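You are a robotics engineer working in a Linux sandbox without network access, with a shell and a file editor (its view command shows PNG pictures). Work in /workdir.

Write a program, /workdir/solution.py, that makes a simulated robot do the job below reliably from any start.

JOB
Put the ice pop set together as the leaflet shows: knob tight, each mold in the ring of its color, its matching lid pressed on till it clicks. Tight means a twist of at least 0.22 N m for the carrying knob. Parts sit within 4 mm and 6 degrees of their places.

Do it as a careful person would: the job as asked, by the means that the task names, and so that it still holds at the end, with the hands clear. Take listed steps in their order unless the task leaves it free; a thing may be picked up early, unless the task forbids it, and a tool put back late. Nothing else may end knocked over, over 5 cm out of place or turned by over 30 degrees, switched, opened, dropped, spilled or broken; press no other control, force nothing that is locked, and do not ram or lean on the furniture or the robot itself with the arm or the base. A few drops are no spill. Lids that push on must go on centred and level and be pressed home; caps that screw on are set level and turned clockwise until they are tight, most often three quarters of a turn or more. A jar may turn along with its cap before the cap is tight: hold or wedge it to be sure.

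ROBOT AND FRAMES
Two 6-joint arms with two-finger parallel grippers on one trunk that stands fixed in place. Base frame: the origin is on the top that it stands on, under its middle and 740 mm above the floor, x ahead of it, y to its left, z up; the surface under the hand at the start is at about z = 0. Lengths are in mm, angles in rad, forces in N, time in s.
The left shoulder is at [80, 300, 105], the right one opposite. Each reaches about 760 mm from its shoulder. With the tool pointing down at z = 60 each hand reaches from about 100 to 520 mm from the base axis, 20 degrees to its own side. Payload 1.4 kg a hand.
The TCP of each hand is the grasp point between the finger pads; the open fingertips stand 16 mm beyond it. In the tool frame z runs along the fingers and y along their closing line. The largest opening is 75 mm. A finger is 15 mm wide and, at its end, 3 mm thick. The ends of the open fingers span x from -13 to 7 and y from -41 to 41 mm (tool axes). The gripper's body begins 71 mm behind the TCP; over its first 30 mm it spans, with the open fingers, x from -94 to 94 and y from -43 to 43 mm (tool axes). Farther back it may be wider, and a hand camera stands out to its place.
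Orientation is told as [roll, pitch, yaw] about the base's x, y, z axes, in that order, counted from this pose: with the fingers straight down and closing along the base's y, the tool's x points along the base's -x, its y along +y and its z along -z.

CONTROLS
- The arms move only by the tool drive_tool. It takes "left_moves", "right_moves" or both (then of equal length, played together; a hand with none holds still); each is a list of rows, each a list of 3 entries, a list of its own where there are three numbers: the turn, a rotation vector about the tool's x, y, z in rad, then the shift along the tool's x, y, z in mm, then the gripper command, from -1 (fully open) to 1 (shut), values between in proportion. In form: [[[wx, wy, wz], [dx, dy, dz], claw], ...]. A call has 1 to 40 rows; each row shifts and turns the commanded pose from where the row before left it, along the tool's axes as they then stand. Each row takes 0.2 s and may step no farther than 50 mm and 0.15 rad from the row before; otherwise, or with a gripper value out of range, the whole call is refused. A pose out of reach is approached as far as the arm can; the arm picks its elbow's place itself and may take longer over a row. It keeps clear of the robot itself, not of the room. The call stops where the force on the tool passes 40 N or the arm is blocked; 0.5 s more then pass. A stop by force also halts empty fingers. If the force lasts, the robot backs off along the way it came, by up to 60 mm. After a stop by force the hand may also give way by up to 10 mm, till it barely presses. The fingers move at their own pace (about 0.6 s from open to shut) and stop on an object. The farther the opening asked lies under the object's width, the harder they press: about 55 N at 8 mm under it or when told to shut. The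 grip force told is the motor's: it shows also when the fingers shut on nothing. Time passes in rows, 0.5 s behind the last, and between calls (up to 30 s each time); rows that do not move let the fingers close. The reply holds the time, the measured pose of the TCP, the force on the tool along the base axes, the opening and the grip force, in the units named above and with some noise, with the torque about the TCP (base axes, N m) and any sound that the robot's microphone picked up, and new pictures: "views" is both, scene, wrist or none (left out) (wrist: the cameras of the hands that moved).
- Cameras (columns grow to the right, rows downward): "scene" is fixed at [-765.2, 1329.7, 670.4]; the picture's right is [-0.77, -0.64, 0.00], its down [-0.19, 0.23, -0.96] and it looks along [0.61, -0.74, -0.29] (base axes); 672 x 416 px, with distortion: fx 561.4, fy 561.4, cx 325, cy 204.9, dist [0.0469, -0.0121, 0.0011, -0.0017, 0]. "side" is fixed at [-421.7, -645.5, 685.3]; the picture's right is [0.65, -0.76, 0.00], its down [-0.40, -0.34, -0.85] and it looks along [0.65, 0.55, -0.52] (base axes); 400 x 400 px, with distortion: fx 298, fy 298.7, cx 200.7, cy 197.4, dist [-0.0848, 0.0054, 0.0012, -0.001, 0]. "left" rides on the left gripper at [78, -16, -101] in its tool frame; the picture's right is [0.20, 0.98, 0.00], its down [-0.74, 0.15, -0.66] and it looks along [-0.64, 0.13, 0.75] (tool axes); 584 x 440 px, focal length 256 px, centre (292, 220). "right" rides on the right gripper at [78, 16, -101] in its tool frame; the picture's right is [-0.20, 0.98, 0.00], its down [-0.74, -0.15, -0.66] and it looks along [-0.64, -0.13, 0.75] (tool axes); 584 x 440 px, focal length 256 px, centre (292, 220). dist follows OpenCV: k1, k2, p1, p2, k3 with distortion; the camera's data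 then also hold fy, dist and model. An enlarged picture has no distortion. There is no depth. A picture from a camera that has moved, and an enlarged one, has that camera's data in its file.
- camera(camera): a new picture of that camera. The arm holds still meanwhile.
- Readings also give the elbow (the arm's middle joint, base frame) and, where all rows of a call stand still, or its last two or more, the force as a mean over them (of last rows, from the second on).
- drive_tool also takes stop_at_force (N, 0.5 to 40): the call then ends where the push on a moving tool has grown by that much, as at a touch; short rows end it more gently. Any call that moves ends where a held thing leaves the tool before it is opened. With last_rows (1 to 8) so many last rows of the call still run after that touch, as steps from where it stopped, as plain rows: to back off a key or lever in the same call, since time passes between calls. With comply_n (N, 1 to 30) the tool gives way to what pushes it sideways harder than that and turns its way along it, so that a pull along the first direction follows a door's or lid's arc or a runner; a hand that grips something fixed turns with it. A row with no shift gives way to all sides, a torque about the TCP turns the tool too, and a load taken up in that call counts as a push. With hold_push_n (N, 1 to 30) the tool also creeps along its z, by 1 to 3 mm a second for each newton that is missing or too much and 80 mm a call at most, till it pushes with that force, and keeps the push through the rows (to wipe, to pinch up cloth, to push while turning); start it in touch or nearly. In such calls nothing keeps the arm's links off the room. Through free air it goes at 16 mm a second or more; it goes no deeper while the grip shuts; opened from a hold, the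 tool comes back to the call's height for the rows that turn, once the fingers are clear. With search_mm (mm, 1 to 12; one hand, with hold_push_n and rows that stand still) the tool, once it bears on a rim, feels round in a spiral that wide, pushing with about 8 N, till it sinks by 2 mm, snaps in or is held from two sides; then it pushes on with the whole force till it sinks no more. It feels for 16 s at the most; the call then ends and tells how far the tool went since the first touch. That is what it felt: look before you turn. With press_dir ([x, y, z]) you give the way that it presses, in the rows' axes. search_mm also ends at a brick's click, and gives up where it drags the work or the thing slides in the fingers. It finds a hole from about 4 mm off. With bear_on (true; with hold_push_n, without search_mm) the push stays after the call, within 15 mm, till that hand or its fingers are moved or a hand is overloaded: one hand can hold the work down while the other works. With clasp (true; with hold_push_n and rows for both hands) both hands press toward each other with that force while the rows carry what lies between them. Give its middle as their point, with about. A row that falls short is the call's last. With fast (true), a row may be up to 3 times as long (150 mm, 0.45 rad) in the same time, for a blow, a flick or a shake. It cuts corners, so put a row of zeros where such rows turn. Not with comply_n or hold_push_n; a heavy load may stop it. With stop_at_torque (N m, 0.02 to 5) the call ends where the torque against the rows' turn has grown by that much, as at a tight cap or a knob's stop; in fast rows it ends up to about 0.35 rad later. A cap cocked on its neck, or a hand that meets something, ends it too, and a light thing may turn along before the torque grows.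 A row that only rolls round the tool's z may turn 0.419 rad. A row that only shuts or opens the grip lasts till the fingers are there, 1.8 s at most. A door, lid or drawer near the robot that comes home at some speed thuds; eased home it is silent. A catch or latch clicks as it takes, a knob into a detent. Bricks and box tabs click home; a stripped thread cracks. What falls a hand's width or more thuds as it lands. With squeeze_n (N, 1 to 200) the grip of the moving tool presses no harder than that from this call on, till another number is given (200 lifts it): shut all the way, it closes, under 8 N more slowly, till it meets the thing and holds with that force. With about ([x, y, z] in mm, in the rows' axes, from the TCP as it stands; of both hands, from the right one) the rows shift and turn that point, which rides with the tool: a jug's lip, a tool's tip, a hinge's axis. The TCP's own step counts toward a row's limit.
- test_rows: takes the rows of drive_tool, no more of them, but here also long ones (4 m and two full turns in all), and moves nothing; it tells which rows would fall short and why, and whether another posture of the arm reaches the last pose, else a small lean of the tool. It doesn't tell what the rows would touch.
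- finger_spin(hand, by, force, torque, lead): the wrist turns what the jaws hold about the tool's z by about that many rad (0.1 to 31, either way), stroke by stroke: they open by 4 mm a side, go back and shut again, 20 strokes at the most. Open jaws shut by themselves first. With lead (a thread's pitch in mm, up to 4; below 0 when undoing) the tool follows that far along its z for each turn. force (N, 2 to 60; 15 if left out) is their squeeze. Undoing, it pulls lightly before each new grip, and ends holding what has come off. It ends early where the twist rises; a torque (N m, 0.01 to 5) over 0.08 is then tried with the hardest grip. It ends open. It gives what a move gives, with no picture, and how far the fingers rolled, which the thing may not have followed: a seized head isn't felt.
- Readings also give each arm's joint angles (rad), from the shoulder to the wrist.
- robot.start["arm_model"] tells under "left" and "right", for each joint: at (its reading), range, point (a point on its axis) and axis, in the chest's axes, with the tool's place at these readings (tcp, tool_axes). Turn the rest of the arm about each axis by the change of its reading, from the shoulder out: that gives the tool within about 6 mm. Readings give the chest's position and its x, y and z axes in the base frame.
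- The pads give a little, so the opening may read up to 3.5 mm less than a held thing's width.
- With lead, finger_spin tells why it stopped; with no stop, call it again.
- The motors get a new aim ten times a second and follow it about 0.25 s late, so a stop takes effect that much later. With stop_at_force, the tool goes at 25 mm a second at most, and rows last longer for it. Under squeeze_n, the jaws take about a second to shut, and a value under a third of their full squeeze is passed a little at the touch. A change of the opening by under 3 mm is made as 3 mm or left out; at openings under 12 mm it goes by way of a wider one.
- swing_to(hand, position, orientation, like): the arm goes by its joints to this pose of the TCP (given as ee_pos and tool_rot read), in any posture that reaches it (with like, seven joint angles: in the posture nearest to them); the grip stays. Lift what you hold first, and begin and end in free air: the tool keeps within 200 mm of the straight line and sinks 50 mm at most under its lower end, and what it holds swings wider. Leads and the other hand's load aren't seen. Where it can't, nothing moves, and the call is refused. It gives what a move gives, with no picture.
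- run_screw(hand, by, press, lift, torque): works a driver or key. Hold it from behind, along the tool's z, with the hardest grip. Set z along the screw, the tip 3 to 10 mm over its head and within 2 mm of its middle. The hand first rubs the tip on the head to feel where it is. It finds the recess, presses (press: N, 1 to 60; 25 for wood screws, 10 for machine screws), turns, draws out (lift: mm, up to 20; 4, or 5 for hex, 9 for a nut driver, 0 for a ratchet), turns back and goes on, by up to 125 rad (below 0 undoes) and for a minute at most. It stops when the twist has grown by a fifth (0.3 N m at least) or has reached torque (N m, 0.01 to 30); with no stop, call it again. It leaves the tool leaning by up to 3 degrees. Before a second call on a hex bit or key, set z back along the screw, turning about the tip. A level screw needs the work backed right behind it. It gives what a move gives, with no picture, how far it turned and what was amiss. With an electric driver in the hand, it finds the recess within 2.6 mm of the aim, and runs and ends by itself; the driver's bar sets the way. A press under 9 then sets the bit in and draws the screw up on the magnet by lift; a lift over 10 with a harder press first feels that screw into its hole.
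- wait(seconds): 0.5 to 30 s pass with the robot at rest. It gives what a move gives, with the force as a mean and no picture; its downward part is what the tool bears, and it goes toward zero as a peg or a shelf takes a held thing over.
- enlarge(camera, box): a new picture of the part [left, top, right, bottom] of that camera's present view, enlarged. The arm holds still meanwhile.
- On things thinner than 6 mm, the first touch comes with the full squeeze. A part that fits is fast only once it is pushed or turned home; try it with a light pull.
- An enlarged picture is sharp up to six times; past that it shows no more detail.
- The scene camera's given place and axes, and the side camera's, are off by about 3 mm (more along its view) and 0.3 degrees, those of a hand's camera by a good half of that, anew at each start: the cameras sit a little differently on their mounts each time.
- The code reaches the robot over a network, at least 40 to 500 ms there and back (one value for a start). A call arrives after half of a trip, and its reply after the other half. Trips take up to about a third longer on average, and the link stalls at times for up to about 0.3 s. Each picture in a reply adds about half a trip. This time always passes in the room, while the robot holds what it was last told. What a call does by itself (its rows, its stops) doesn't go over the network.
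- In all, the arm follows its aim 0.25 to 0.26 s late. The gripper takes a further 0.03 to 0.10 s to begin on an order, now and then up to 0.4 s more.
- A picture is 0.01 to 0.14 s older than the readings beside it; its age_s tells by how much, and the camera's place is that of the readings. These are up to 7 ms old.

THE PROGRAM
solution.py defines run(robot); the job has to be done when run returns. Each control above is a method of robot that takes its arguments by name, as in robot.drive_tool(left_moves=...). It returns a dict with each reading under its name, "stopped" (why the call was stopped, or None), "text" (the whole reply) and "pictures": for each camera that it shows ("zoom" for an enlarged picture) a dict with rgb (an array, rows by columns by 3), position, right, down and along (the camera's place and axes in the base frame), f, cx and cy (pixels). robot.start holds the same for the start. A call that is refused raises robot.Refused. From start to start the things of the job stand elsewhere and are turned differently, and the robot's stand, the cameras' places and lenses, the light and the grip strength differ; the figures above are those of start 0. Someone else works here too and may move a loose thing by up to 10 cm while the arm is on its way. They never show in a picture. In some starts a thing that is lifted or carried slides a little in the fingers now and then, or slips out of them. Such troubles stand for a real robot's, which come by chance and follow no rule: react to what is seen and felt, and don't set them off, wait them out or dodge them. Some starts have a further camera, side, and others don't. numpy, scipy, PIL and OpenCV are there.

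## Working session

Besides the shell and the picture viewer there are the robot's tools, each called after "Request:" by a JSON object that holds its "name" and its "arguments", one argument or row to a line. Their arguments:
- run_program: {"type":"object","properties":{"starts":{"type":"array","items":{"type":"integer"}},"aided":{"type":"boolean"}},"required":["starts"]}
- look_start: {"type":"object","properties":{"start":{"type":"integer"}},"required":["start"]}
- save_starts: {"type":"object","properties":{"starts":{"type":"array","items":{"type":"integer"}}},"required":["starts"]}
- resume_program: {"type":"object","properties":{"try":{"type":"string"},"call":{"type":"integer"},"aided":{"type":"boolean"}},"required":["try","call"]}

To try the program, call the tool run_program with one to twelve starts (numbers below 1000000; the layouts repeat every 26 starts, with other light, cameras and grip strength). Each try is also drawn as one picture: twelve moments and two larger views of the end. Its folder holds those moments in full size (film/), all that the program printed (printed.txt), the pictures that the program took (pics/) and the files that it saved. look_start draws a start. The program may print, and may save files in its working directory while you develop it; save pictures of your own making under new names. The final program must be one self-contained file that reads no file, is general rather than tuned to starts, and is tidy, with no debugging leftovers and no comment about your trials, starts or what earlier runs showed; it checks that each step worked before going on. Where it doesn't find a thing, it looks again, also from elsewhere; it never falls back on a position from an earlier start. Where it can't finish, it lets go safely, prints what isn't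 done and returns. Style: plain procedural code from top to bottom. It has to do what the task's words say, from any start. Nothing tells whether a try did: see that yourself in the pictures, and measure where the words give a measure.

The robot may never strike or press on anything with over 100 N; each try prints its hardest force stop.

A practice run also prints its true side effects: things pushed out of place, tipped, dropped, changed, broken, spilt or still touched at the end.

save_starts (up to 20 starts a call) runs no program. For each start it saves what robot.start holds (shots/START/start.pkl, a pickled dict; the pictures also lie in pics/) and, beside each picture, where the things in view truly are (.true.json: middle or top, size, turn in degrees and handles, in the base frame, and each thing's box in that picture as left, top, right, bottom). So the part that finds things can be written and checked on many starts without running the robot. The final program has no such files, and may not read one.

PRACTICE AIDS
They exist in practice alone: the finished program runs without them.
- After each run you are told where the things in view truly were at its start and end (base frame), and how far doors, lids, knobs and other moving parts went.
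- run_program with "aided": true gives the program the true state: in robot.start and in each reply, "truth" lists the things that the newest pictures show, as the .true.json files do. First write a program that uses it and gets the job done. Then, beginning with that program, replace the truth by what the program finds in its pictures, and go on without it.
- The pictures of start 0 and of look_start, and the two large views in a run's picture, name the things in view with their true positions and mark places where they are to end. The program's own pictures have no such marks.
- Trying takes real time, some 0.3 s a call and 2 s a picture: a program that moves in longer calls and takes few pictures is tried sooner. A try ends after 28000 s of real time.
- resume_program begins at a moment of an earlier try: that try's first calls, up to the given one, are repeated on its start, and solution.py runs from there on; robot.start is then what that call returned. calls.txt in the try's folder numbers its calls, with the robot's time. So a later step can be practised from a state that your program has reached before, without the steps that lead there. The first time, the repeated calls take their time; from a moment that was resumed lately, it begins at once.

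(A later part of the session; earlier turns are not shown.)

View /workdir/v/m.png

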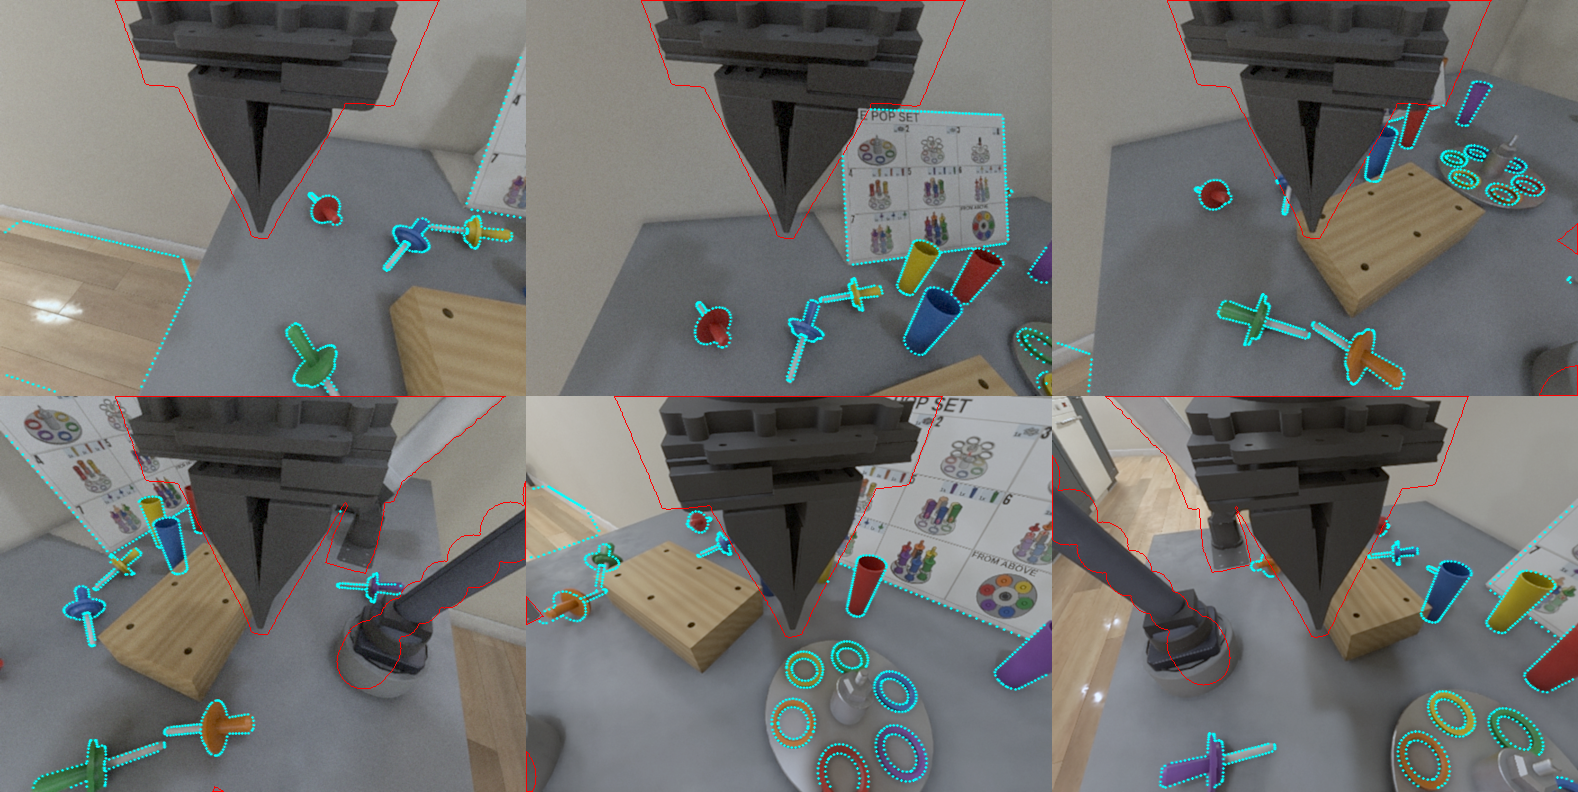

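```bash
cd /workdir; for s in 40 41 47 29 30; do echo "--- $s"; grep -v "== check\|force \[\|snap" runs/028_start$s/log.txt | grep -B5 -A5 '!!' | cut -c1-150; done
```

```text
--- 40
 412    744 yellow lid [ 178. -278.   18.] tilt 71 v8 right lean 75 w 15.5 via [143.  86.  18.] tilt 71
 421    765    held False 14.6 [-1.61  0.07 -0.61  0.01 -0.01 -0.  ]
 424    778      glance: no yellow lid [141.  88.  88.] tilt 72 v9
 430    786 yellow lid [141.  84.  15.] tilt 72 v2 right lean 30 w 15.5 
 435    800    # drive_tool stopped in row 4 (right hand): the force on the tool passed its limit at 40 N (the readings are from after the []
 435    800 !! the right arm was stopped: stopped in row 4 (right hand): the force on the tool passed its limit at 40 N (the readings are from after t
 436    801 yellow lid [139.  84.  15.] tilt 72 v3 right lean 38 w 15.5 
 445    820    held True 13.8 [ 1.5   0.02 -1.68 -0.    0.01 -0.01]
 448    833      glance True True [ 1.96 66.26  0.  ] 
 451    837      glance True True [ 0.56 13.29  0.17] 
 455    844      glance True True [0.72 2.66 0.  ] 
--
 580   1044      glance True True [1.02 1.9  0.02] 
 584   1049      glance True True [0.93 0.85 0.  ] 
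 588   1059      glance True True [0.35 1.02 0.  ] 
 591   1064    round purple lid right lean 15
 604   1079      glance True True [ 0.82 -0.57  0.  ] 
 607   1085 !! the set is put together
 607   1085 cpu 70 s, rss 228 MB, real 3696 s
--- 41
 197    402      glance True True [0.59 6.63 0.02] 0.0
 206    421      glance False True [0.64 6.64 0.02] -0.03
 210    429    # drive_tool stopped in row 19 (right hand): the torque grew by the amount asked; the commanded pose is now the measured on []
 214    435      glance True True [2.37 3.65 0.02] -0.04
 230    450      glance True True [1.21 2.56 0.02] 0.02
 230    450 !! the knob is not tight
 233    456    study knob right [ 306. -179.  104.] tilt 0 v2
 235    459      glance True True [ 0.29 -0.74  0.01] 0.01
 238    463    round knob right lean 15
 240    466      glance True True [ 0.15 -1.14  0.01] 0.0
 244    473    # drive_tool stopped in row 7 (right hand): the torque grew by the amount asked; the commanded pose is now the measured one []
--
 653   1164      glance True True [2.56 1.57 0.02] 
 657   1169      glance True True [1.81 0.61 0.01] 
 661   1179      glance True True [0.69 1.24 0.  ] 
 664   1184    round purple lid right lean 15
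 676   1197      glance True True [1.16 0.09 0.01] 
 679   1204 !! the set is put together
 679   1204 cpu 87 s, rss 267 MB, real 4093 s
--- 47
 232    424      glance True True [1.23 1.17 0.2 ] 
 234    426      glance True True [2.08 8.94 0.09] 
 241    434      glance True True [3.95 1.   0.14] 
 243    436      glance True True [2.89 8.36 0.05] 
 246    440      glance True True [2.28 1.62 0.21] 
 246    440 !! the red mold does not go onto its place
 256    456 orange mold [ 140. -213.   48.] tilt 0 v5 left lean 38 w 39 
 265    468    held True 38.0 [ 2.51  0.73  1.78 -0.04 -0.02  0.02]
 267    476      glance True True [ 1.91 65.18  0.01] 
 270    480      glance False True [ 0.32 14.18  0.  ] 
 272    482      glance False True [4.16 0.79 0.02] 
--
 610   1023    round blue lid left lean 15
 621   1035      glance True True [ 0.93 -0.56  0.01] 
 621   1035 purple lid [204.  81.  18.] tilt 71 v12 left lean 53 w 15.5 
 629   1049    held True 14.4 [ 0.34  1.19 -1.66 -0.02 -0.01  0.01]
 630   1052    # drive_tool stopped in row 9 (left hand): the held thing left the tool; the commanded pose is now the measured one []
 630   1052 !! the left arm was stopped: stopped in row 9 (left hand): the held thing left the tool; the commanded pose is now the measured one
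 631   1053    lose purple lid [164.  23. 177.] tilt 31 v13
 633   1056    study purple lid left [192.  -7.  25.] tilt 116 v1
 636   1064    study purple lid right [191.  -6.  26.] tilt 116 v2
 636   1064 purple lid [191.  -6.  26.] tilt 116 v2 left lean 68 w 47.6 via [164.  73.  18.] tilt 71
 645   1090    held True 42.4 [-1.73  1.61  0.28  0.01 -0.01  0.  ]
--
 672   1138      glance True True [0.27 1.53 0.01] 
 676   1142      glance True True [0.88 0.94 0.01] 
 678   1145      glance True True [0.43 1.31 0.01] 
 681   1149    round purple lid left lean 15
 693   1162      glance True True [0.25 0.86 0.  ] 
 696   1168 !! the set is put together
 696   1168 cpu 93 s, rss 210 MB, real 4158 s
--- 29
 377    734    round red lid right lean 15
 389    748      glance True True [ 1.53 -0.64  0.01] 
 389    748 orange lid [442. 120.  18.] tilt 71 v7 right lean 45 w 15.5 
 391    753    lose orange lid [442. 120.  18.] tilt 71 v7
 391    753      glance: no orange lid [458. 126.  18.] tilt 71 v1
 391    753 !! the orange lid is not where it was
 391    753 yellow lid [ 148. -393.   18.] tilt 71 v14 right lean 53 w 15.5 
 399    771    held True 14.6 [-0.1  -0.33 -1.26  0.02 -0.   -0.02]
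 401    777      glance True True [ 2.46 65.26  0.  ] 
 404    781      glance True True [ 2.1  13.23  0.02] 
 411    790      glance True True [1.7  1.08 0.01] 
--
 602   1092      glance True True [1.67 4.82 0.01] 
 606   1097      glance True True [0.7  0.82 0.  ] 
 608   1100      glance True True [0.52 0.78 0.  ] 
 611   1105    round purple lid right lean 15
 622   1118      glance True True [ 0.58 -0.82  0.  ] 
 625   1125 !! the set is put together
 625   1125 cpu 76 s, rss 278 MB, real 4030 s
--- 30
 256    468      glance True True [ 1.22 10.2   0.02] 
 261    474      glance True True [ 1.3  -0.32  0.  ] 
 265    478      glance True True [0.21 1.67 0.02] 
 265    478 yellow mold [110. 159.  48.] tilt 0 v4 right lean 45 w 39 
 267    484      glance: no yellow mold [110. 159.  48.] tilt 0 v4
 267    484 !! the yellow mold is not where it was
 271    502    study yellow mold left [110. 160.  48.] tilt 0 v2
 271    502 yellow mold [110. 160.  48.] tilt 0 v2 right lean 53 w 39 
 280    522    held True 38.6 [-4.93 -0.16 -1.87  0.01  0.   -0.01]
 282    529      glance True True [ 1.89 65.11  0.  ] 
 285    532      glance True True [ 0.56 13.94  0.  ] 
--
 330    605      glance True True [ 3.19 -0.33  0.  ] 
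 334    609      glance True True [1.94 0.32 0.03] 
 334    609 purple mold [ 480. -535.   47.] tilt 1 v7 right lean 38 w 39 
 346    634    held True 38.0 [-2.98  0.43 -0.88 -0.01 -0.01  0.  ]
 347    637    # drive_tool stopped in row 7 (right hand): the held thing left the tool; the commanded pose is now the measured one ['heard: thud']
 347    637 !! the right arm was stopped: stopped in row 7 (right hand): the held thing left the tool; the commanded pose is now the measured one
 348    637    lose purple mold [ 530. -442.  225.] tilt 16 v8
 350    642    study purple mold right [ 529. -489.   47.] tilt 0 v1
 352    649    study purple mold right [ 529. -488.   47.] tilt 0 v2
 352    649 purple mold [ 529. -488.   47.] tilt 0 v2 right lean 53 w 39 
 360    662    held True 37.8 [-1.34  0.98 -0.99 -0.01 -0.03  0.01]
 362    668      glance True True [ 2.66 64.59  0.01] 
 365    672      glance True True [ 1.47 12.51  0.01] 
 372    680      glance True True [ 1.55 -0.47  0.01] 
 376    684      glance True True [2.2  0.36 0.01] 
 376    684 !! no hand can well take the red lid
 376    684 orange lid [420.  50.  18.] tilt 71 v13 left lean 53 w 15.5 
 386    706    held True 14.6 [ 1.12  0.83  0.74  0.01  0.   -0.01]
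 388    714      glance True True [ 3.33 66.58  0.  ] 
 391    718      glance True True [ 1.37 14.3   0.  ] 
 398    726      glance True True [5.57 6.74 0.03] 
--
 445    790      glance True True [0.5  0.33 0.01] 
 447    792      glance True True [0.5  0.27 0.01] 
 450    797    round yellow lid right lean 15
 461    808      glance True True [ 0.26 -0.68  0.01] 
 465    818      glance: no red lid [374. 143.  18.] tilt 71 v3
 465    818 !! the red lid is not where it was
 468    823    study red lid left [375. 144.  18.] tilt 71 v2
 476    837    lose red lid [405.  68.  18.] tilt 71 v3
 478    840    study red lid left [389. 117.  18.] tilt 71 v1
 480    842    study red lid left [389. 118.  18.] tilt 71 v2
 480    842 red lid [389. 118.  18.] tilt 71 v2 right lean 38 w 15.5 
--
 501    887      glance True True [0.4  0.59 0.01] 
 505    893    round red lid right lean 15
 516    904      glance True True [ 1.39 -0.47  0.01] 
 516    904 green lid [107.  15.  18.] tilt 71 v5 right lean 53 w 15.5 
 523    919    held False 14.2 [ 0.55  0.02 -0.37  0.    0.   -0.  ]
 523    919 !! the green lid is not seen in the fingers
 525    922    # drive_tool stopped in row 5 (right hand): the held thing left the tool; the commanded pose is now the measured one []
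 525    922 !! the right arm was stopped: stopped in row 5 (right hand): the held thing left the tool; the commanded pose is now the measured one; dra
 526    923    lose green lid [116.  17.  97.] tilt 67 v6
 526    923 blue lid [321. 271.  18.] tilt 71 v7 left lean 68 w 15.5 via [364. 297.  18.] tilt 71
 535    951    held True 14.6 [ 0.86  0.64 -2.24  0.02 -0.01 -0.04]
 543    966 blue lid [361. 298.  16.] tilt 71 v2 left lean 53 w 15.5 
 551    976    held True 14.4 [-0.53  1.48 -1.76 -0.02 -0.    0.02]
--
 673   1195      glance False True [0.88 0.11 0.  ] 
 677   1199      glance True True [ 1.01 -0.66  0.  ] 
 679   1206      glance True True [0.38 2.03 0.01] 
 683   1211    round green lid right lean 15
 696   1225      glance True True [0.53 0.52 0.01] 
 699   1231 !! the set is put together
 699   1231 cpu 93 s, rss 221 MB, real 4161 s
```

```bash
cd /workdir && wc -l src/*.py && cat src/p1_geometry.py src/p2_shapes.py
```

```text
  282 src/p1_geometry.py
  180 src/p2_shapes.py
  189 src/p3_motion.py
  359 src/p4_vision.py
  365 src/p5_planning.py
  325 src/p6_handling.py
  279 src/p7_job.py
 1979 total
"""Puts the ice pop set together: carrier, knob, molds and lids, in the leaflet's order.

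Lengths are in mm, angles in rad. Poses are 4 x 4 matrices in the base frame; the z axis of
a part is its own axis, pointing up once the part is in its place.
"""
import contextlib

import cv2
import numpy as np
from scipy.spatial.transform import Rotation

HANDS = ('left', 'right')
COLORS = ('red', 'orange', 'yellow', 'green', 'blue', 'purple')
UP = np.array([0.0, 0.0, 1.0])

world = {}  # the robot, its newest readings and the filter that calibrates the arms
arms = {}  # by hand: command, grip, load, friction
things = {}  # by name: kind, shape, pose and the way it rests


# ---------------------------------------------------------------- poses

def unit(v):
    v = np.asarray(v, float)
    return v / (np.linalg.norm(v, axis=-1, keepdims=True) + 1e-12)


def shift(x, y=None, z=None):
    """Pure shift by a vector or by three numbers; arrays give arrays of poses."""
    v = np.asarray(x, float) if y is None else np.stack(np.broadcast_arrays(x, y, z), -1)
    T = np.tile(np.eye(4), v.shape[:-1] + (1, 1))
    T[..., :3, 3] = v
    return T


def turn(axis, angle):
    """Pure turn about 'x', 'y' or 'z'; an array of angles gives an array of poses."""
    i, j = {'x': (1, 2), 'y': (2, 0), 'z': (0, 1)}[axis]
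    T = np.tile(np.eye(4), np.shape(angle) + (1, 1))
    T[..., i, i] = T[..., j, j] = np.cos(angle)
    T[..., j, i] = np.sin(angle)
    T[..., i, j] = -np.sin(angle)
    return T


def inverse(T):
    return np.linalg.inv(T)


def pose_of(rotation, position):
    T = shift(position)
    T[:3, :3] = rotation.as_matrix()
    return T


def apply(T, points):
    """Points (n x 3) carried by one pose or by each of several."""
    return np.asarray(points, float) @ np.swapaxes(T[..., :3, :3], -1, -2) + T[..., None, :3, 3]


def nudge(T, step):
    """The pose shifted by step[:3] and turned about its own origin by step[3:], in base axes."""
    out = T.copy()
    out[..., :3, :3] = cv2.Rodrigues(np.array(step[3:], float))[0] @ T[..., :3, :3]
    out[..., :3, 3] += step[:3]
    return out


def gap(T, to):
    """The nudge that takes one pose to another."""
    return np.r_[to[:3, 3] - T[:3, 3], Rotation.from_matrix(to[:3, :3] @ T[:3, :3].T).as_rotvec()]


def angle_between(u, v):
    return np.arccos(np.clip(unit(u) @ unit(v), -1, 1))


def aligned(T, axis):
    """The pose turned the shortest way about its origin till its z lies along the axis."""
    about = np.cross(T[:3, 2], axis) + 1e-9 * T[:3, 0]
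    return nudge(T, np.r_[0, 0, 0, unit(about) * angle_between(T[:3, 2], axis)])


def azimuth(v):
    return np.arctan2(v[..., 1], v[..., 0])


def grid(*axes):
    """All combinations of the given values, as one flat array for each."""
    return [a.ravel() for a in np.meshgrid(*axes, indexing='ij')]


# ---------------------------------------------------------------- the arms

DOWN = np.diag([-1.0, 1.0, -1.0, 1.0])  # the tool at zero roll, pitch and yaw
SHOULDER, UPPER_ARM, FOREARM, WRIST, TOOL = 20.0, 264.0, (245.0, 60.0), 74.0, (44.0, 0.0, 166.3)
LOWER = np.array([-2.58, -1.536, 0.45, -1.536, -1.536, -2.059])
UPPER = np.array([2.58, 2.059, 3.054, 1.536, 1.536, 2.059])
STIFFNESS = np.array([80.0, 80, 80, 10, 10, 10])  # N m per rad


def chain(q):
    """Frames of the six joints and of the tool, from the foot of the arm, for joint angles q."""
    q = np.asarray(q, float)
    frames = [turn('z', q[..., 0])]
    frames.append(frames[-1] @ shift(SHOULDER, 0, 0) @ turn('y', q[..., 1]))
    frames.append(frames[-1] @ shift(0, 0, UPPER_ARM) @ turn('y', q[..., 2] - np.pi / 2))
    frames.append(frames[-1] @ shift(FOREARM[0], 0, FOREARM[1]) @ turn('y', q[..., 3] - np.pi / 2))
    frames.append(frames[-1] @ shift(0, 0, -WRIST) @ turn('x', q[..., 4]))
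    frames.append(frames[-1] @ turn('z', q[..., 5]))
    frames.append(frames[-1] @ DOWN @ shift(TOOL))
    return np.stack(frames, -3)


def joint_axes(frames):
    return np.stack([frames[..., j, :3, k] for j, k in enumerate((2, 1, 1, 1, 0, 2))], -2)


def solve(T):
    """Joint angles for tool poses given from the foot of the arm; see slack for their reach."""
    wrist = (T @ shift(-np.array(TOOL)))[..., :3, 3]
    yaw = azimuth(wrist)
    M = turn('z', -yaw) @ T @ DOWN
    pitch = np.arctan2(M[..., 0, 2], M[..., 2, 2])
    r = np.hypot(wrist[..., 0], wrist[..., 1]) - SHOULDER + WRIST * np.sin(pitch)
    z = wrist[..., 2] + WRIST * np.cos(pitch)
    d = np.hypot(r, z)
    cosine = (UPPER_ARM ** 2 + d * d - np.dot(FOREARM, FOREARM)) / (2 * UPPER_ARM * d)
    lean = np.arctan2(r, z) - np.arccos(np.clip(cosine, -1, 1))
    fore = np.arctan2(UPPER_ARM * np.cos(lean) - z, r - UPPER_ARM * np.sin(lean))
    fore = fore + np.arctan2(FOREARM[1], FOREARM[0])
    return np.stack([yaw, lean, fore - lean + np.pi / 2, pitch - fore + np.pi / 2,
                     np.arcsin(np.clip(-M[..., 1, 2], -1, 1)),
                     np.arctan2(M[..., 1, 0], M[..., 1, 1])], -1)


def weight_torques(frames):
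    """Torque (N m) of the arm's own weight about each joint."""
    at = frames[..., :3, 3]
    roll = at[..., 5, :] + 70 * frames[..., 6, :3, 2] + 10 * frames[..., 6, :3, 0]
    middles = [(at[..., j, :] + at[..., j + 1, :]) / 2 for j in (1, 2, 3)] + [at[..., 4, :], roll]
    axes = joint_axes(frames)
    torque = np.zeros(axes.shape[:-1])
    for last, (kg, middle) in enumerate(zip((1.47, 0.98, 0.47, 0.4, 0.7), middles), 2):
        lever = middle[..., None, :] - at[..., :last, :]
        torque[..., :last] += 9.81e-3 * kg * np.cross(axes[..., :last, :], lever)[..., 2] * -1
    return torque


def twists(axes, points, pivot):
    """Shift of the pivot and turn (6 x n) for unit turns about the axes through the points."""
    return np.c_[np.cross(axes, pivot - points), axes].T


# ---------------------------------------------------------------- calibration

# The readings come from the motors, so a Kalman filter learns from the pictures how each arm
# truly lies: joint offsets, give under its weight, place of its foot, place of its camera,
# and a small remainder that holds only near the present posture. The things' poses are in it too.
OFFSET, GIVE, FOOT, MOUNT, REMAINDER = (slice(6 * i, 6 * i + 6) for i in range(5))
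PER_ARM = 30
ERROR_MEAN = np.r_[np.zeros(6), np.radians([0, 0.05, 0.04, 0.22, 0.85, 2.3]),
                   0, 0, -3, 0, -0.012, 0, np.zeros(12)]
ERROR_SPREAD = np.r_[np.radians([1, 1, 1.2, 2.5, 2, 1.5, 0.001, 0.05, 0.07, 0.15, 0.3, 0.8]),
                     8, 5, 4, 0.007, 0.007, 0.005, 2, 2, 2.5, 0.003, 0.003, 0.003,
                     0.6, 0.6, 0.6, 0.0025, 0.0025, 0.0025]
FIT_FLOOR = np.diag([0.3, 0.3, 0.3, 0.002, 0.002, 0.002]) ** 2


def errors(hand):
    return world['errors'][HANDS.index(hand)]


def foot(hand):
    return nudge(arms[hand]['foot'], errors(hand)[FOOT])


def joint_error(hand, q):
    return errors(hand)[OFFSET] + errors(hand)[GIVE] * weight_torques(chain(q))


def true_frames(hand, q):
    """Where the joints and the tool truly are when the motors read q."""
    frames = foot(hand) @ chain(q + joint_error(hand, q))
    frames[..., 6, :, :] = nudge(frames[..., 6, :, :], errors(hand)[REMAINDER])
    return frames


def true_tool(hand, q=None):
    return true_frames(hand, arms[hand]['q'] if q is None else q)[..., 6, :, :]


def joints_for(hand, T):
    """Motor readings that truly put the tool at these poses."""
    q = solve(inverse(foot(hand)) @ nudge(T, -errors(hand)[REMAINDER]))
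    return q - joint_error(hand, q - errors(hand)[OFFSET])


def slack(q):
    """How far the joints stay from their ends; negative where out of reach."""
    return np.minimum((q - LOWER) * (1, 1, 0.3, 1, 1, 1), UPPER - q).min(-1)  # a straight elbow gains little


def camera_pose(hand, q):
    return true_tool(hand, q) @ nudge(arms[hand]['mount'], errors(hand)[MOUNT])


def sensitivity(view, pivot, name=None):
    """How the filter's unknowns move a thing, about the pivot, relative to the view's camera."""
    hand = view['hand']
    frames = true_frames(hand, view['q'])
    tool = frames[6]
    joints = twists(joint_axes(frames), frames[:6, :3, 3], pivot)
    blocks = [joints, joints * weight_torques(frames)]
    for axes, point in ((np.eye(3), foot(hand)), (tool[:3, :3].T, view['pose']), (np.eye(3), tool)):
        blocks += [np.r_[axes.T, np.zeros((3, 3))], twists(axes, point[:3, 3], pivot)]
    H = np.zeros((6, len(world['spread'])))
    first = PER_ARM * HANDS.index(hand)
    H[:, first:first + PER_ARM] = -np.hstack(blocks)
    if name:
        H[:, things[name]['slot']] = np.eye(6)
    return H


def forget_remainder(hand, q):
    """The farther the arm has moved since its last picture, the less of the remainder holds."""
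    keep = 0.97 * np.exp(-np.sum((q - arms[hand]['q_seen']) ** 2) / 0.3)
    arms[hand]['q_seen'] = q
    rows = PER_ARM * HANDS.index(hand) + np.arange(PER_ARM)[REMAINDER]
    P = world['spread']
    errors(hand)[REMAINDER] *= keep
    P[rows] *= keep
    P[:, rows] *= keep
    P[rows, rows] += (1 - keep ** 2) * ERROR_SPREAD[REMAINDER] ** 2


def assume(name, pose, spread):
    """Start afresh on a thing's pose, with the given standard deviations."""
    slot, P = things[name]['slot'], world['spread']
    things[name]['pose'] = pose
    P[slot] = 0
    P[:, slot] = 0
    P[slot, slot] = np.diag(np.square(spread))


def loosen(names, sideways, twist):
    """Allow that things have slid together, and turned about the first, by about this much."""
    G = np.zeros((len(world['spread']), 3))
    for name in names:
        G[things[name]['slot']] = np.c_[np.eye(6)[:, :2] * sideways, twist * twists(
            UP[None], things[names[0]]['pose'][:3, 3], things[name]['pose'][:3, 3])]
    world['spread'] += G @ G.T


def update(H, weight, pull):
    """One step of the filter, for a measure of H times its unknowns with this weight and weighted miss."""
    P = world['spread']
    gain = P @ H.T @ inverse(np.eye(6) + weight @ (H @ P @ H.T + FIT_FLOOR))
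    step = gain @ pull
    P -= gain @ weight @ H @ P
    P[:] = (P + P.T) / 2
    world['errors'] += step[:2 * PER_ARM].reshape(2, PER_ARM)
    for thing in things.values():
        if thing['pose'] is not None:
            thing['pose'] = nudge(thing['pose'], step[thing['slot']])


def tie(name, base, seat, play):
    """Take into the filter that a part sits in a seat on another thing, with this much play."""
    H = np.zeros((6, len(world['spread'])))
    H[:, things[name]['slot']] = np.eye(6)
    H[:, things[base]['slot']] = -np.c_[np.eye(6)[:, :3], twists(np.eye(3), things[base]['pose'][:3, 3], seat[:3, 3])]
    pose, weight = things[name]['pose'], np.diag(np.r_[np.power(play, -2.0), 0])
    update(H, weight, weight @ gap(pose, shift(seat[:3, 3] - pose[:3, 3]) @ aligned(pose, seat[:3, 2])))


def learn(view, name, fit):
    """Take a fit into the filter."""
    update(sensitivity(view, things[name]['pose'][:3, 3], name), fit['weight'], fit['pull'])
    view['pose'] = camera_pose(view['hand'], view['q'])


# ---------------------------------------------------------------- shapes

WOOD, WHITE, BLACK, PLAIN = 6, 7, 8, 9  # paints after the six colors; PLAIN has no outline
RING_CIRCLE = 62.0
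PLATE_TOP, MOLD_SEAT, CARRIER_SEAT, STUD_TOP = 10.0, 11.0, 55.0, 89.0
MOLD_HEIGHT, LID_SHOULDER, LID_TOP = 95.0, 57.0, 60.3

# The two things with corners, as their lowest and highest corner.
BOXES = {'holder': np.array([(-62, -105, 0), (62, 105, 58)], float),
         'leaflet': np.array([(0, -210, 0), (3, 210, 305)], float)}

# Room that a round thing takes, as drums (r, z0, z1) about its axis.
DRUMS = {'stand': [(90, 0, 15), (18, 0, 69), (4, 0, STUD_TOP)],
         'carrier': [(87, 0, 5), (19, 0, 18)],
         'knob': [(18, 0, 4), (13.7, 0, 60)],
         'mold': [(16.3, 0, 35), (18, 35, 65), (19.5, 65, MOLD_HEIGHT)],
         'lid': [(3.7, 0, 50), (16.6, 50, 57), (23.8, 57, LID_TOP), (8, 60, 96)]}

# Ways to rest: height of the origin, tilt of the axis and the turns worth trying (degrees).
ROUND = range(0, 360, 15)
RESTS = {'stand': [(0, 0, range(0, 360, 8))],
         'holder': [(0, 0, range(0, 180, 6))],
         'leaflet': [(0, 30, range(-20, 21, 4))],
         'carrier': [(0, 0, range(0, 60, 6))],
         'knob': [(18, 94, ROUND), (0, 0, [0])],
         'mold': [(0, 0, [0]), (14.2, 86.8, ROUND)],
         'lid': [(2.6, 71.3, ROUND), (46.5, 116, ROUND), (8, 0, [0])]}

# Sections (z, x0, x1, thickness) of a finger, and the palm's corners, in tool axes.
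FINGER = np.array([(16, -8, 7, 3), (0, -16, 7, 7), (-25, -34, 7, 14), (-45, -54, 7, 20),
                   (-66, -92, 7, 26)], float)
PALM = np.array([(-94, -41, -95), (3, 41, -66)], float)


def rest_pose(height, tilt, yaw):
    return turn('z', np.radians(yaw)) @ shift(0, 0, height) @ turn('y', np.radians(tilt))


def ring_place(i):
    """Place of the ring of the i-th color on the stand."""
    return turn('z', -i * np.pi / 3) @ shift(RING_CIRCLE, 0, 0)


def circle(r, z, count=8, at=(0, 0)):
    a = np.arange(count) * 2 * np.pi / count
    return np.c_[at[0] + r * np.cos(a), at[1] + r * np.sin(a), np.full(count, float(z))]


def corners(box):
    return np.column_stack(grid(*np.transpose(box)))


def finger_corners(side, opening):
    return np.array([(x, side * (opening / 2 + y), z) for z, x0, x1, thick in FINGER
                     for x in (x0, x1) for y in (0, thick)])


def lathe(profile, paint, at=(0, 0)):
    """Faces (x, y, r0, z0, r1, z1, paint) of a profile of (r, z) points turned about an axis."""
    return [(at[0], at[1], *a, *b, paint) for a, b in zip(profile, profile[1:])]


def faces_of(kind, paint):
    faces = []
    if kind == 'stand':
        faces = lathe([(0, 0), (90, 0), (90, PLATE_TOP), (18, PLATE_TOP), (18, CARRIER_SEAT),
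                       (13, CARRIER_SEAT), (12, 69), (4, 69), (4, STUD_TOP), (0, STUD_TOP)], PLAIN)
        ring = [(22.3, 0), (22.3, 6.9), (18.2, 6.9), (16.05, 4.75), (16.05, 0)]
        for i in range(6):
            faces += lathe([(r, z + PLATE_TOP) for r, z in ring], i, ring_place(i)[:2, 3])
    elif kind == 'carrier':
        faces = lathe([(19, 4.9), (19, 18), (12.5, 18), (12.5, 0), (39, 0), (39, 4.9)], PLAIN)
        faces += lathe([(39, 4.9), (19, 4.9)], WHITE)
        for i in range(6):
            at = ring_place(i)[:2, 3]
            faces += lathe([(19.6, 4), (19.6, 0), (25.6, 0), (25.6, 5)], PLAIN, at)
            faces += lathe([(25.6, 5), (20.6, 5), (19.6, 4)], WHITE, at)
    elif kind == 'knob':
        faces = lathe([(0, 0), (18, 0), (18, 3.8), (11.8, 3.8), (11.8, 20), (13.7, 28.7),
                       (13.7, 58), (11.7, 60), (0, 60)], BLACK)
    elif kind == 'mold':
        faces = lathe([(0, 0), (13, 0), (14.25, 1.2), (19.5, MOLD_HEIGHT), (17.5, MOLD_HEIGHT),
                       (12.5, 3), (0, 3)], paint)
    elif kind == 'lid':
        faces = lathe([(0, 0), (2.2, 0), (3.7, 3), (3.7, 50)], WHITE)
        faces += lathe([(3.7, 50), (15.3, 50), (16.6, 52), (16.6, LID_SHOULDER), (22.8, LID_SHOULDER),
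                        (23.8, LID_TOP), (6.4, LID_TOP), (8, 92.5), (5.9, 96), (0, 96)], paint)
    return np.array(faces, float).reshape(-1, 7)


def probes_of(kind, paint):
    """Groups (points, paint, weight) on and beside a thing, for the rough search."""
    rings = [ring_place(i)[:2, 3] for i in range(6)]
    if kind == 'stand':
        return [group for i, at in enumerate(rings) for group in
                ((circle(19, 13, 6, at), i, 0.25), (circle(0, 10, 1, at), i, -0.12))]
    if kind == 'carrier':
        gaps = apply(turn('z', np.pi / 6), circle(72, 5, 6))
        return [(np.vstack([circle(22.6, 5, 6, at) for at in rings] + [circle(30, 5, 6)]), paint, 1),
                (np.vstack([circle(RING_CIRCLE, 5, 6), circle(97, 5, 6), gaps]), paint, -1)]
    if kind == 'holder':
        inner, outer = (np.column_stack(grid([-x, x], [-y, -y / 2, 0, y / 2, y], [54]))
                        for x, y in ((54, 97), (80, 125)))
        return [(np.vstack([inner, inner * (1, 1, 0.1)]), paint, 1), (outer, paint, -0.6)]
    if kind == 'leaflet':
        inner, outer = (np.vstack([np.column_stack(grid([0], np.linspace(-y, y, 10), [z])),
                                   np.column_stack(grid([0], [-y, y], [40, 80, 130, 200]))])
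                        for y, z in ((197, 14), (228, -16)))
        return [(inner, paint, 1), (outer, paint, -1)]
    if kind == 'knob':
        return [(np.vstack([circle(14, 2, 6), circle(9, 28, 6), circle(10, 55, 6)]), paint, 1),
                (np.vstack([circle(27, -4), circle(24, 30), circle(22, 68)]), paint, -1)]
    if kind == 'mold':
        return [(np.vstack([circle(11, 4, 6), circle(13, 48, 6), circle(16, 91, 6)]), paint, 1),
                (np.vstack([circle(24, 0, 6), circle(30, 98, 6)]), paint, -0.4)]
    stick = np.array([(0, 0, z) for z in (6, 16, 26)], float)
    return [(circle(20, 59), paint, 0.5), (stick + (0, 0, 65), paint, 0.4), (circle(33, 59, 6), paint, -0.3),
            (stick, WHITE, 0.25), (circle(12, 14, 4), WHITE, -0.25)]


def list_things():
    kinds = [('stand', 'stand', PLAIN), ('holder', 'holder', WOOD), ('leaflet', 'leaflet', WHITE),
             ('carrier', 'carrier', WHITE), ('knob', 'knob', BLACK)]
    kinds += [(f'{color} {kind}', kind, i) for kind in ('mold', 'lid') for i, color in enumerate(COLORS)]
    for number, (name, kind, paint) in enumerate(kinds):
        first = 2 * PER_ARM + 6 * number
        things[name] = dict(kind=kind, paint=paint, faces=faces_of(kind, paint), slot=slice(first, first + 6),
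                            pose=None, last=None, votes=0, troubles=0, failed=[],
                            handled=False, placed=False, clicked=False, fast=False)
    world['spread'] = np.diag(np.r_[ERROR_SPREAD, ERROR_SPREAD, np.ones(6 * len(things))] ** 2)


def known(*but):
    return [name for name, thing in things.items() if thing['pose'] is not None and name not in but]


def on_stand():
    """The stand and the parts that are in their places on it."""
    return ['stand'] + [name for name, thing in things.items() if thing['placed']]


def base_of(name):
    """The thing that a part sits on."""
    return name.replace('lid', 'mold') if things[name]['kind'] == 'lid' else 'stand'


def goal_of(name):
    """Where a part belongs."""
    thing, base = things[name], things[base_of(name)]['pose']
    if thing['kind'] == 'mold':
        return base @ ring_place(thing['paint']) @ shift(0, 0, MOLD_SEAT)
    height = {'carrier': CARRIER_SEAT, 'knob': CARRIER_SEAT + 18, 'lid': MOLD_HEIGHT - LID_SHOULDER}
    return base @ shift(0, 0, height[thing['kind']])


def move_stand(pose):
    """Give the stand a new pose, with all that is on it."""
    step = pose @ inverse(things['stand']['pose'])
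    for name in on_stand():
        things[name]['pose'] = step @ things[name]['pose']


def lose(name):
    """A thing isn't where it was thought to be."""
    thing = things[name]
    thing.update(last=thing['pose'][:3, 3], votes=0)
    if name != 'stand' or len(on_stand()) == 1 and not things['carrier']['handled']:
        thing.update(pose=None, placed=False, fast=False)


def hull_points(name, pose=None):
    """Points that span a thing, in the base frame."""
    thing = things[name]
    if thing['kind'] in BOXES:
        points = corners(BOXES[thing['kind']])
    else:
        points = np.vstack([circle(r, z) for r, *ends in DRUMS[thing['kind']] for z in ends])
    return apply(thing['pose'] if pose is None else pose, points)
```

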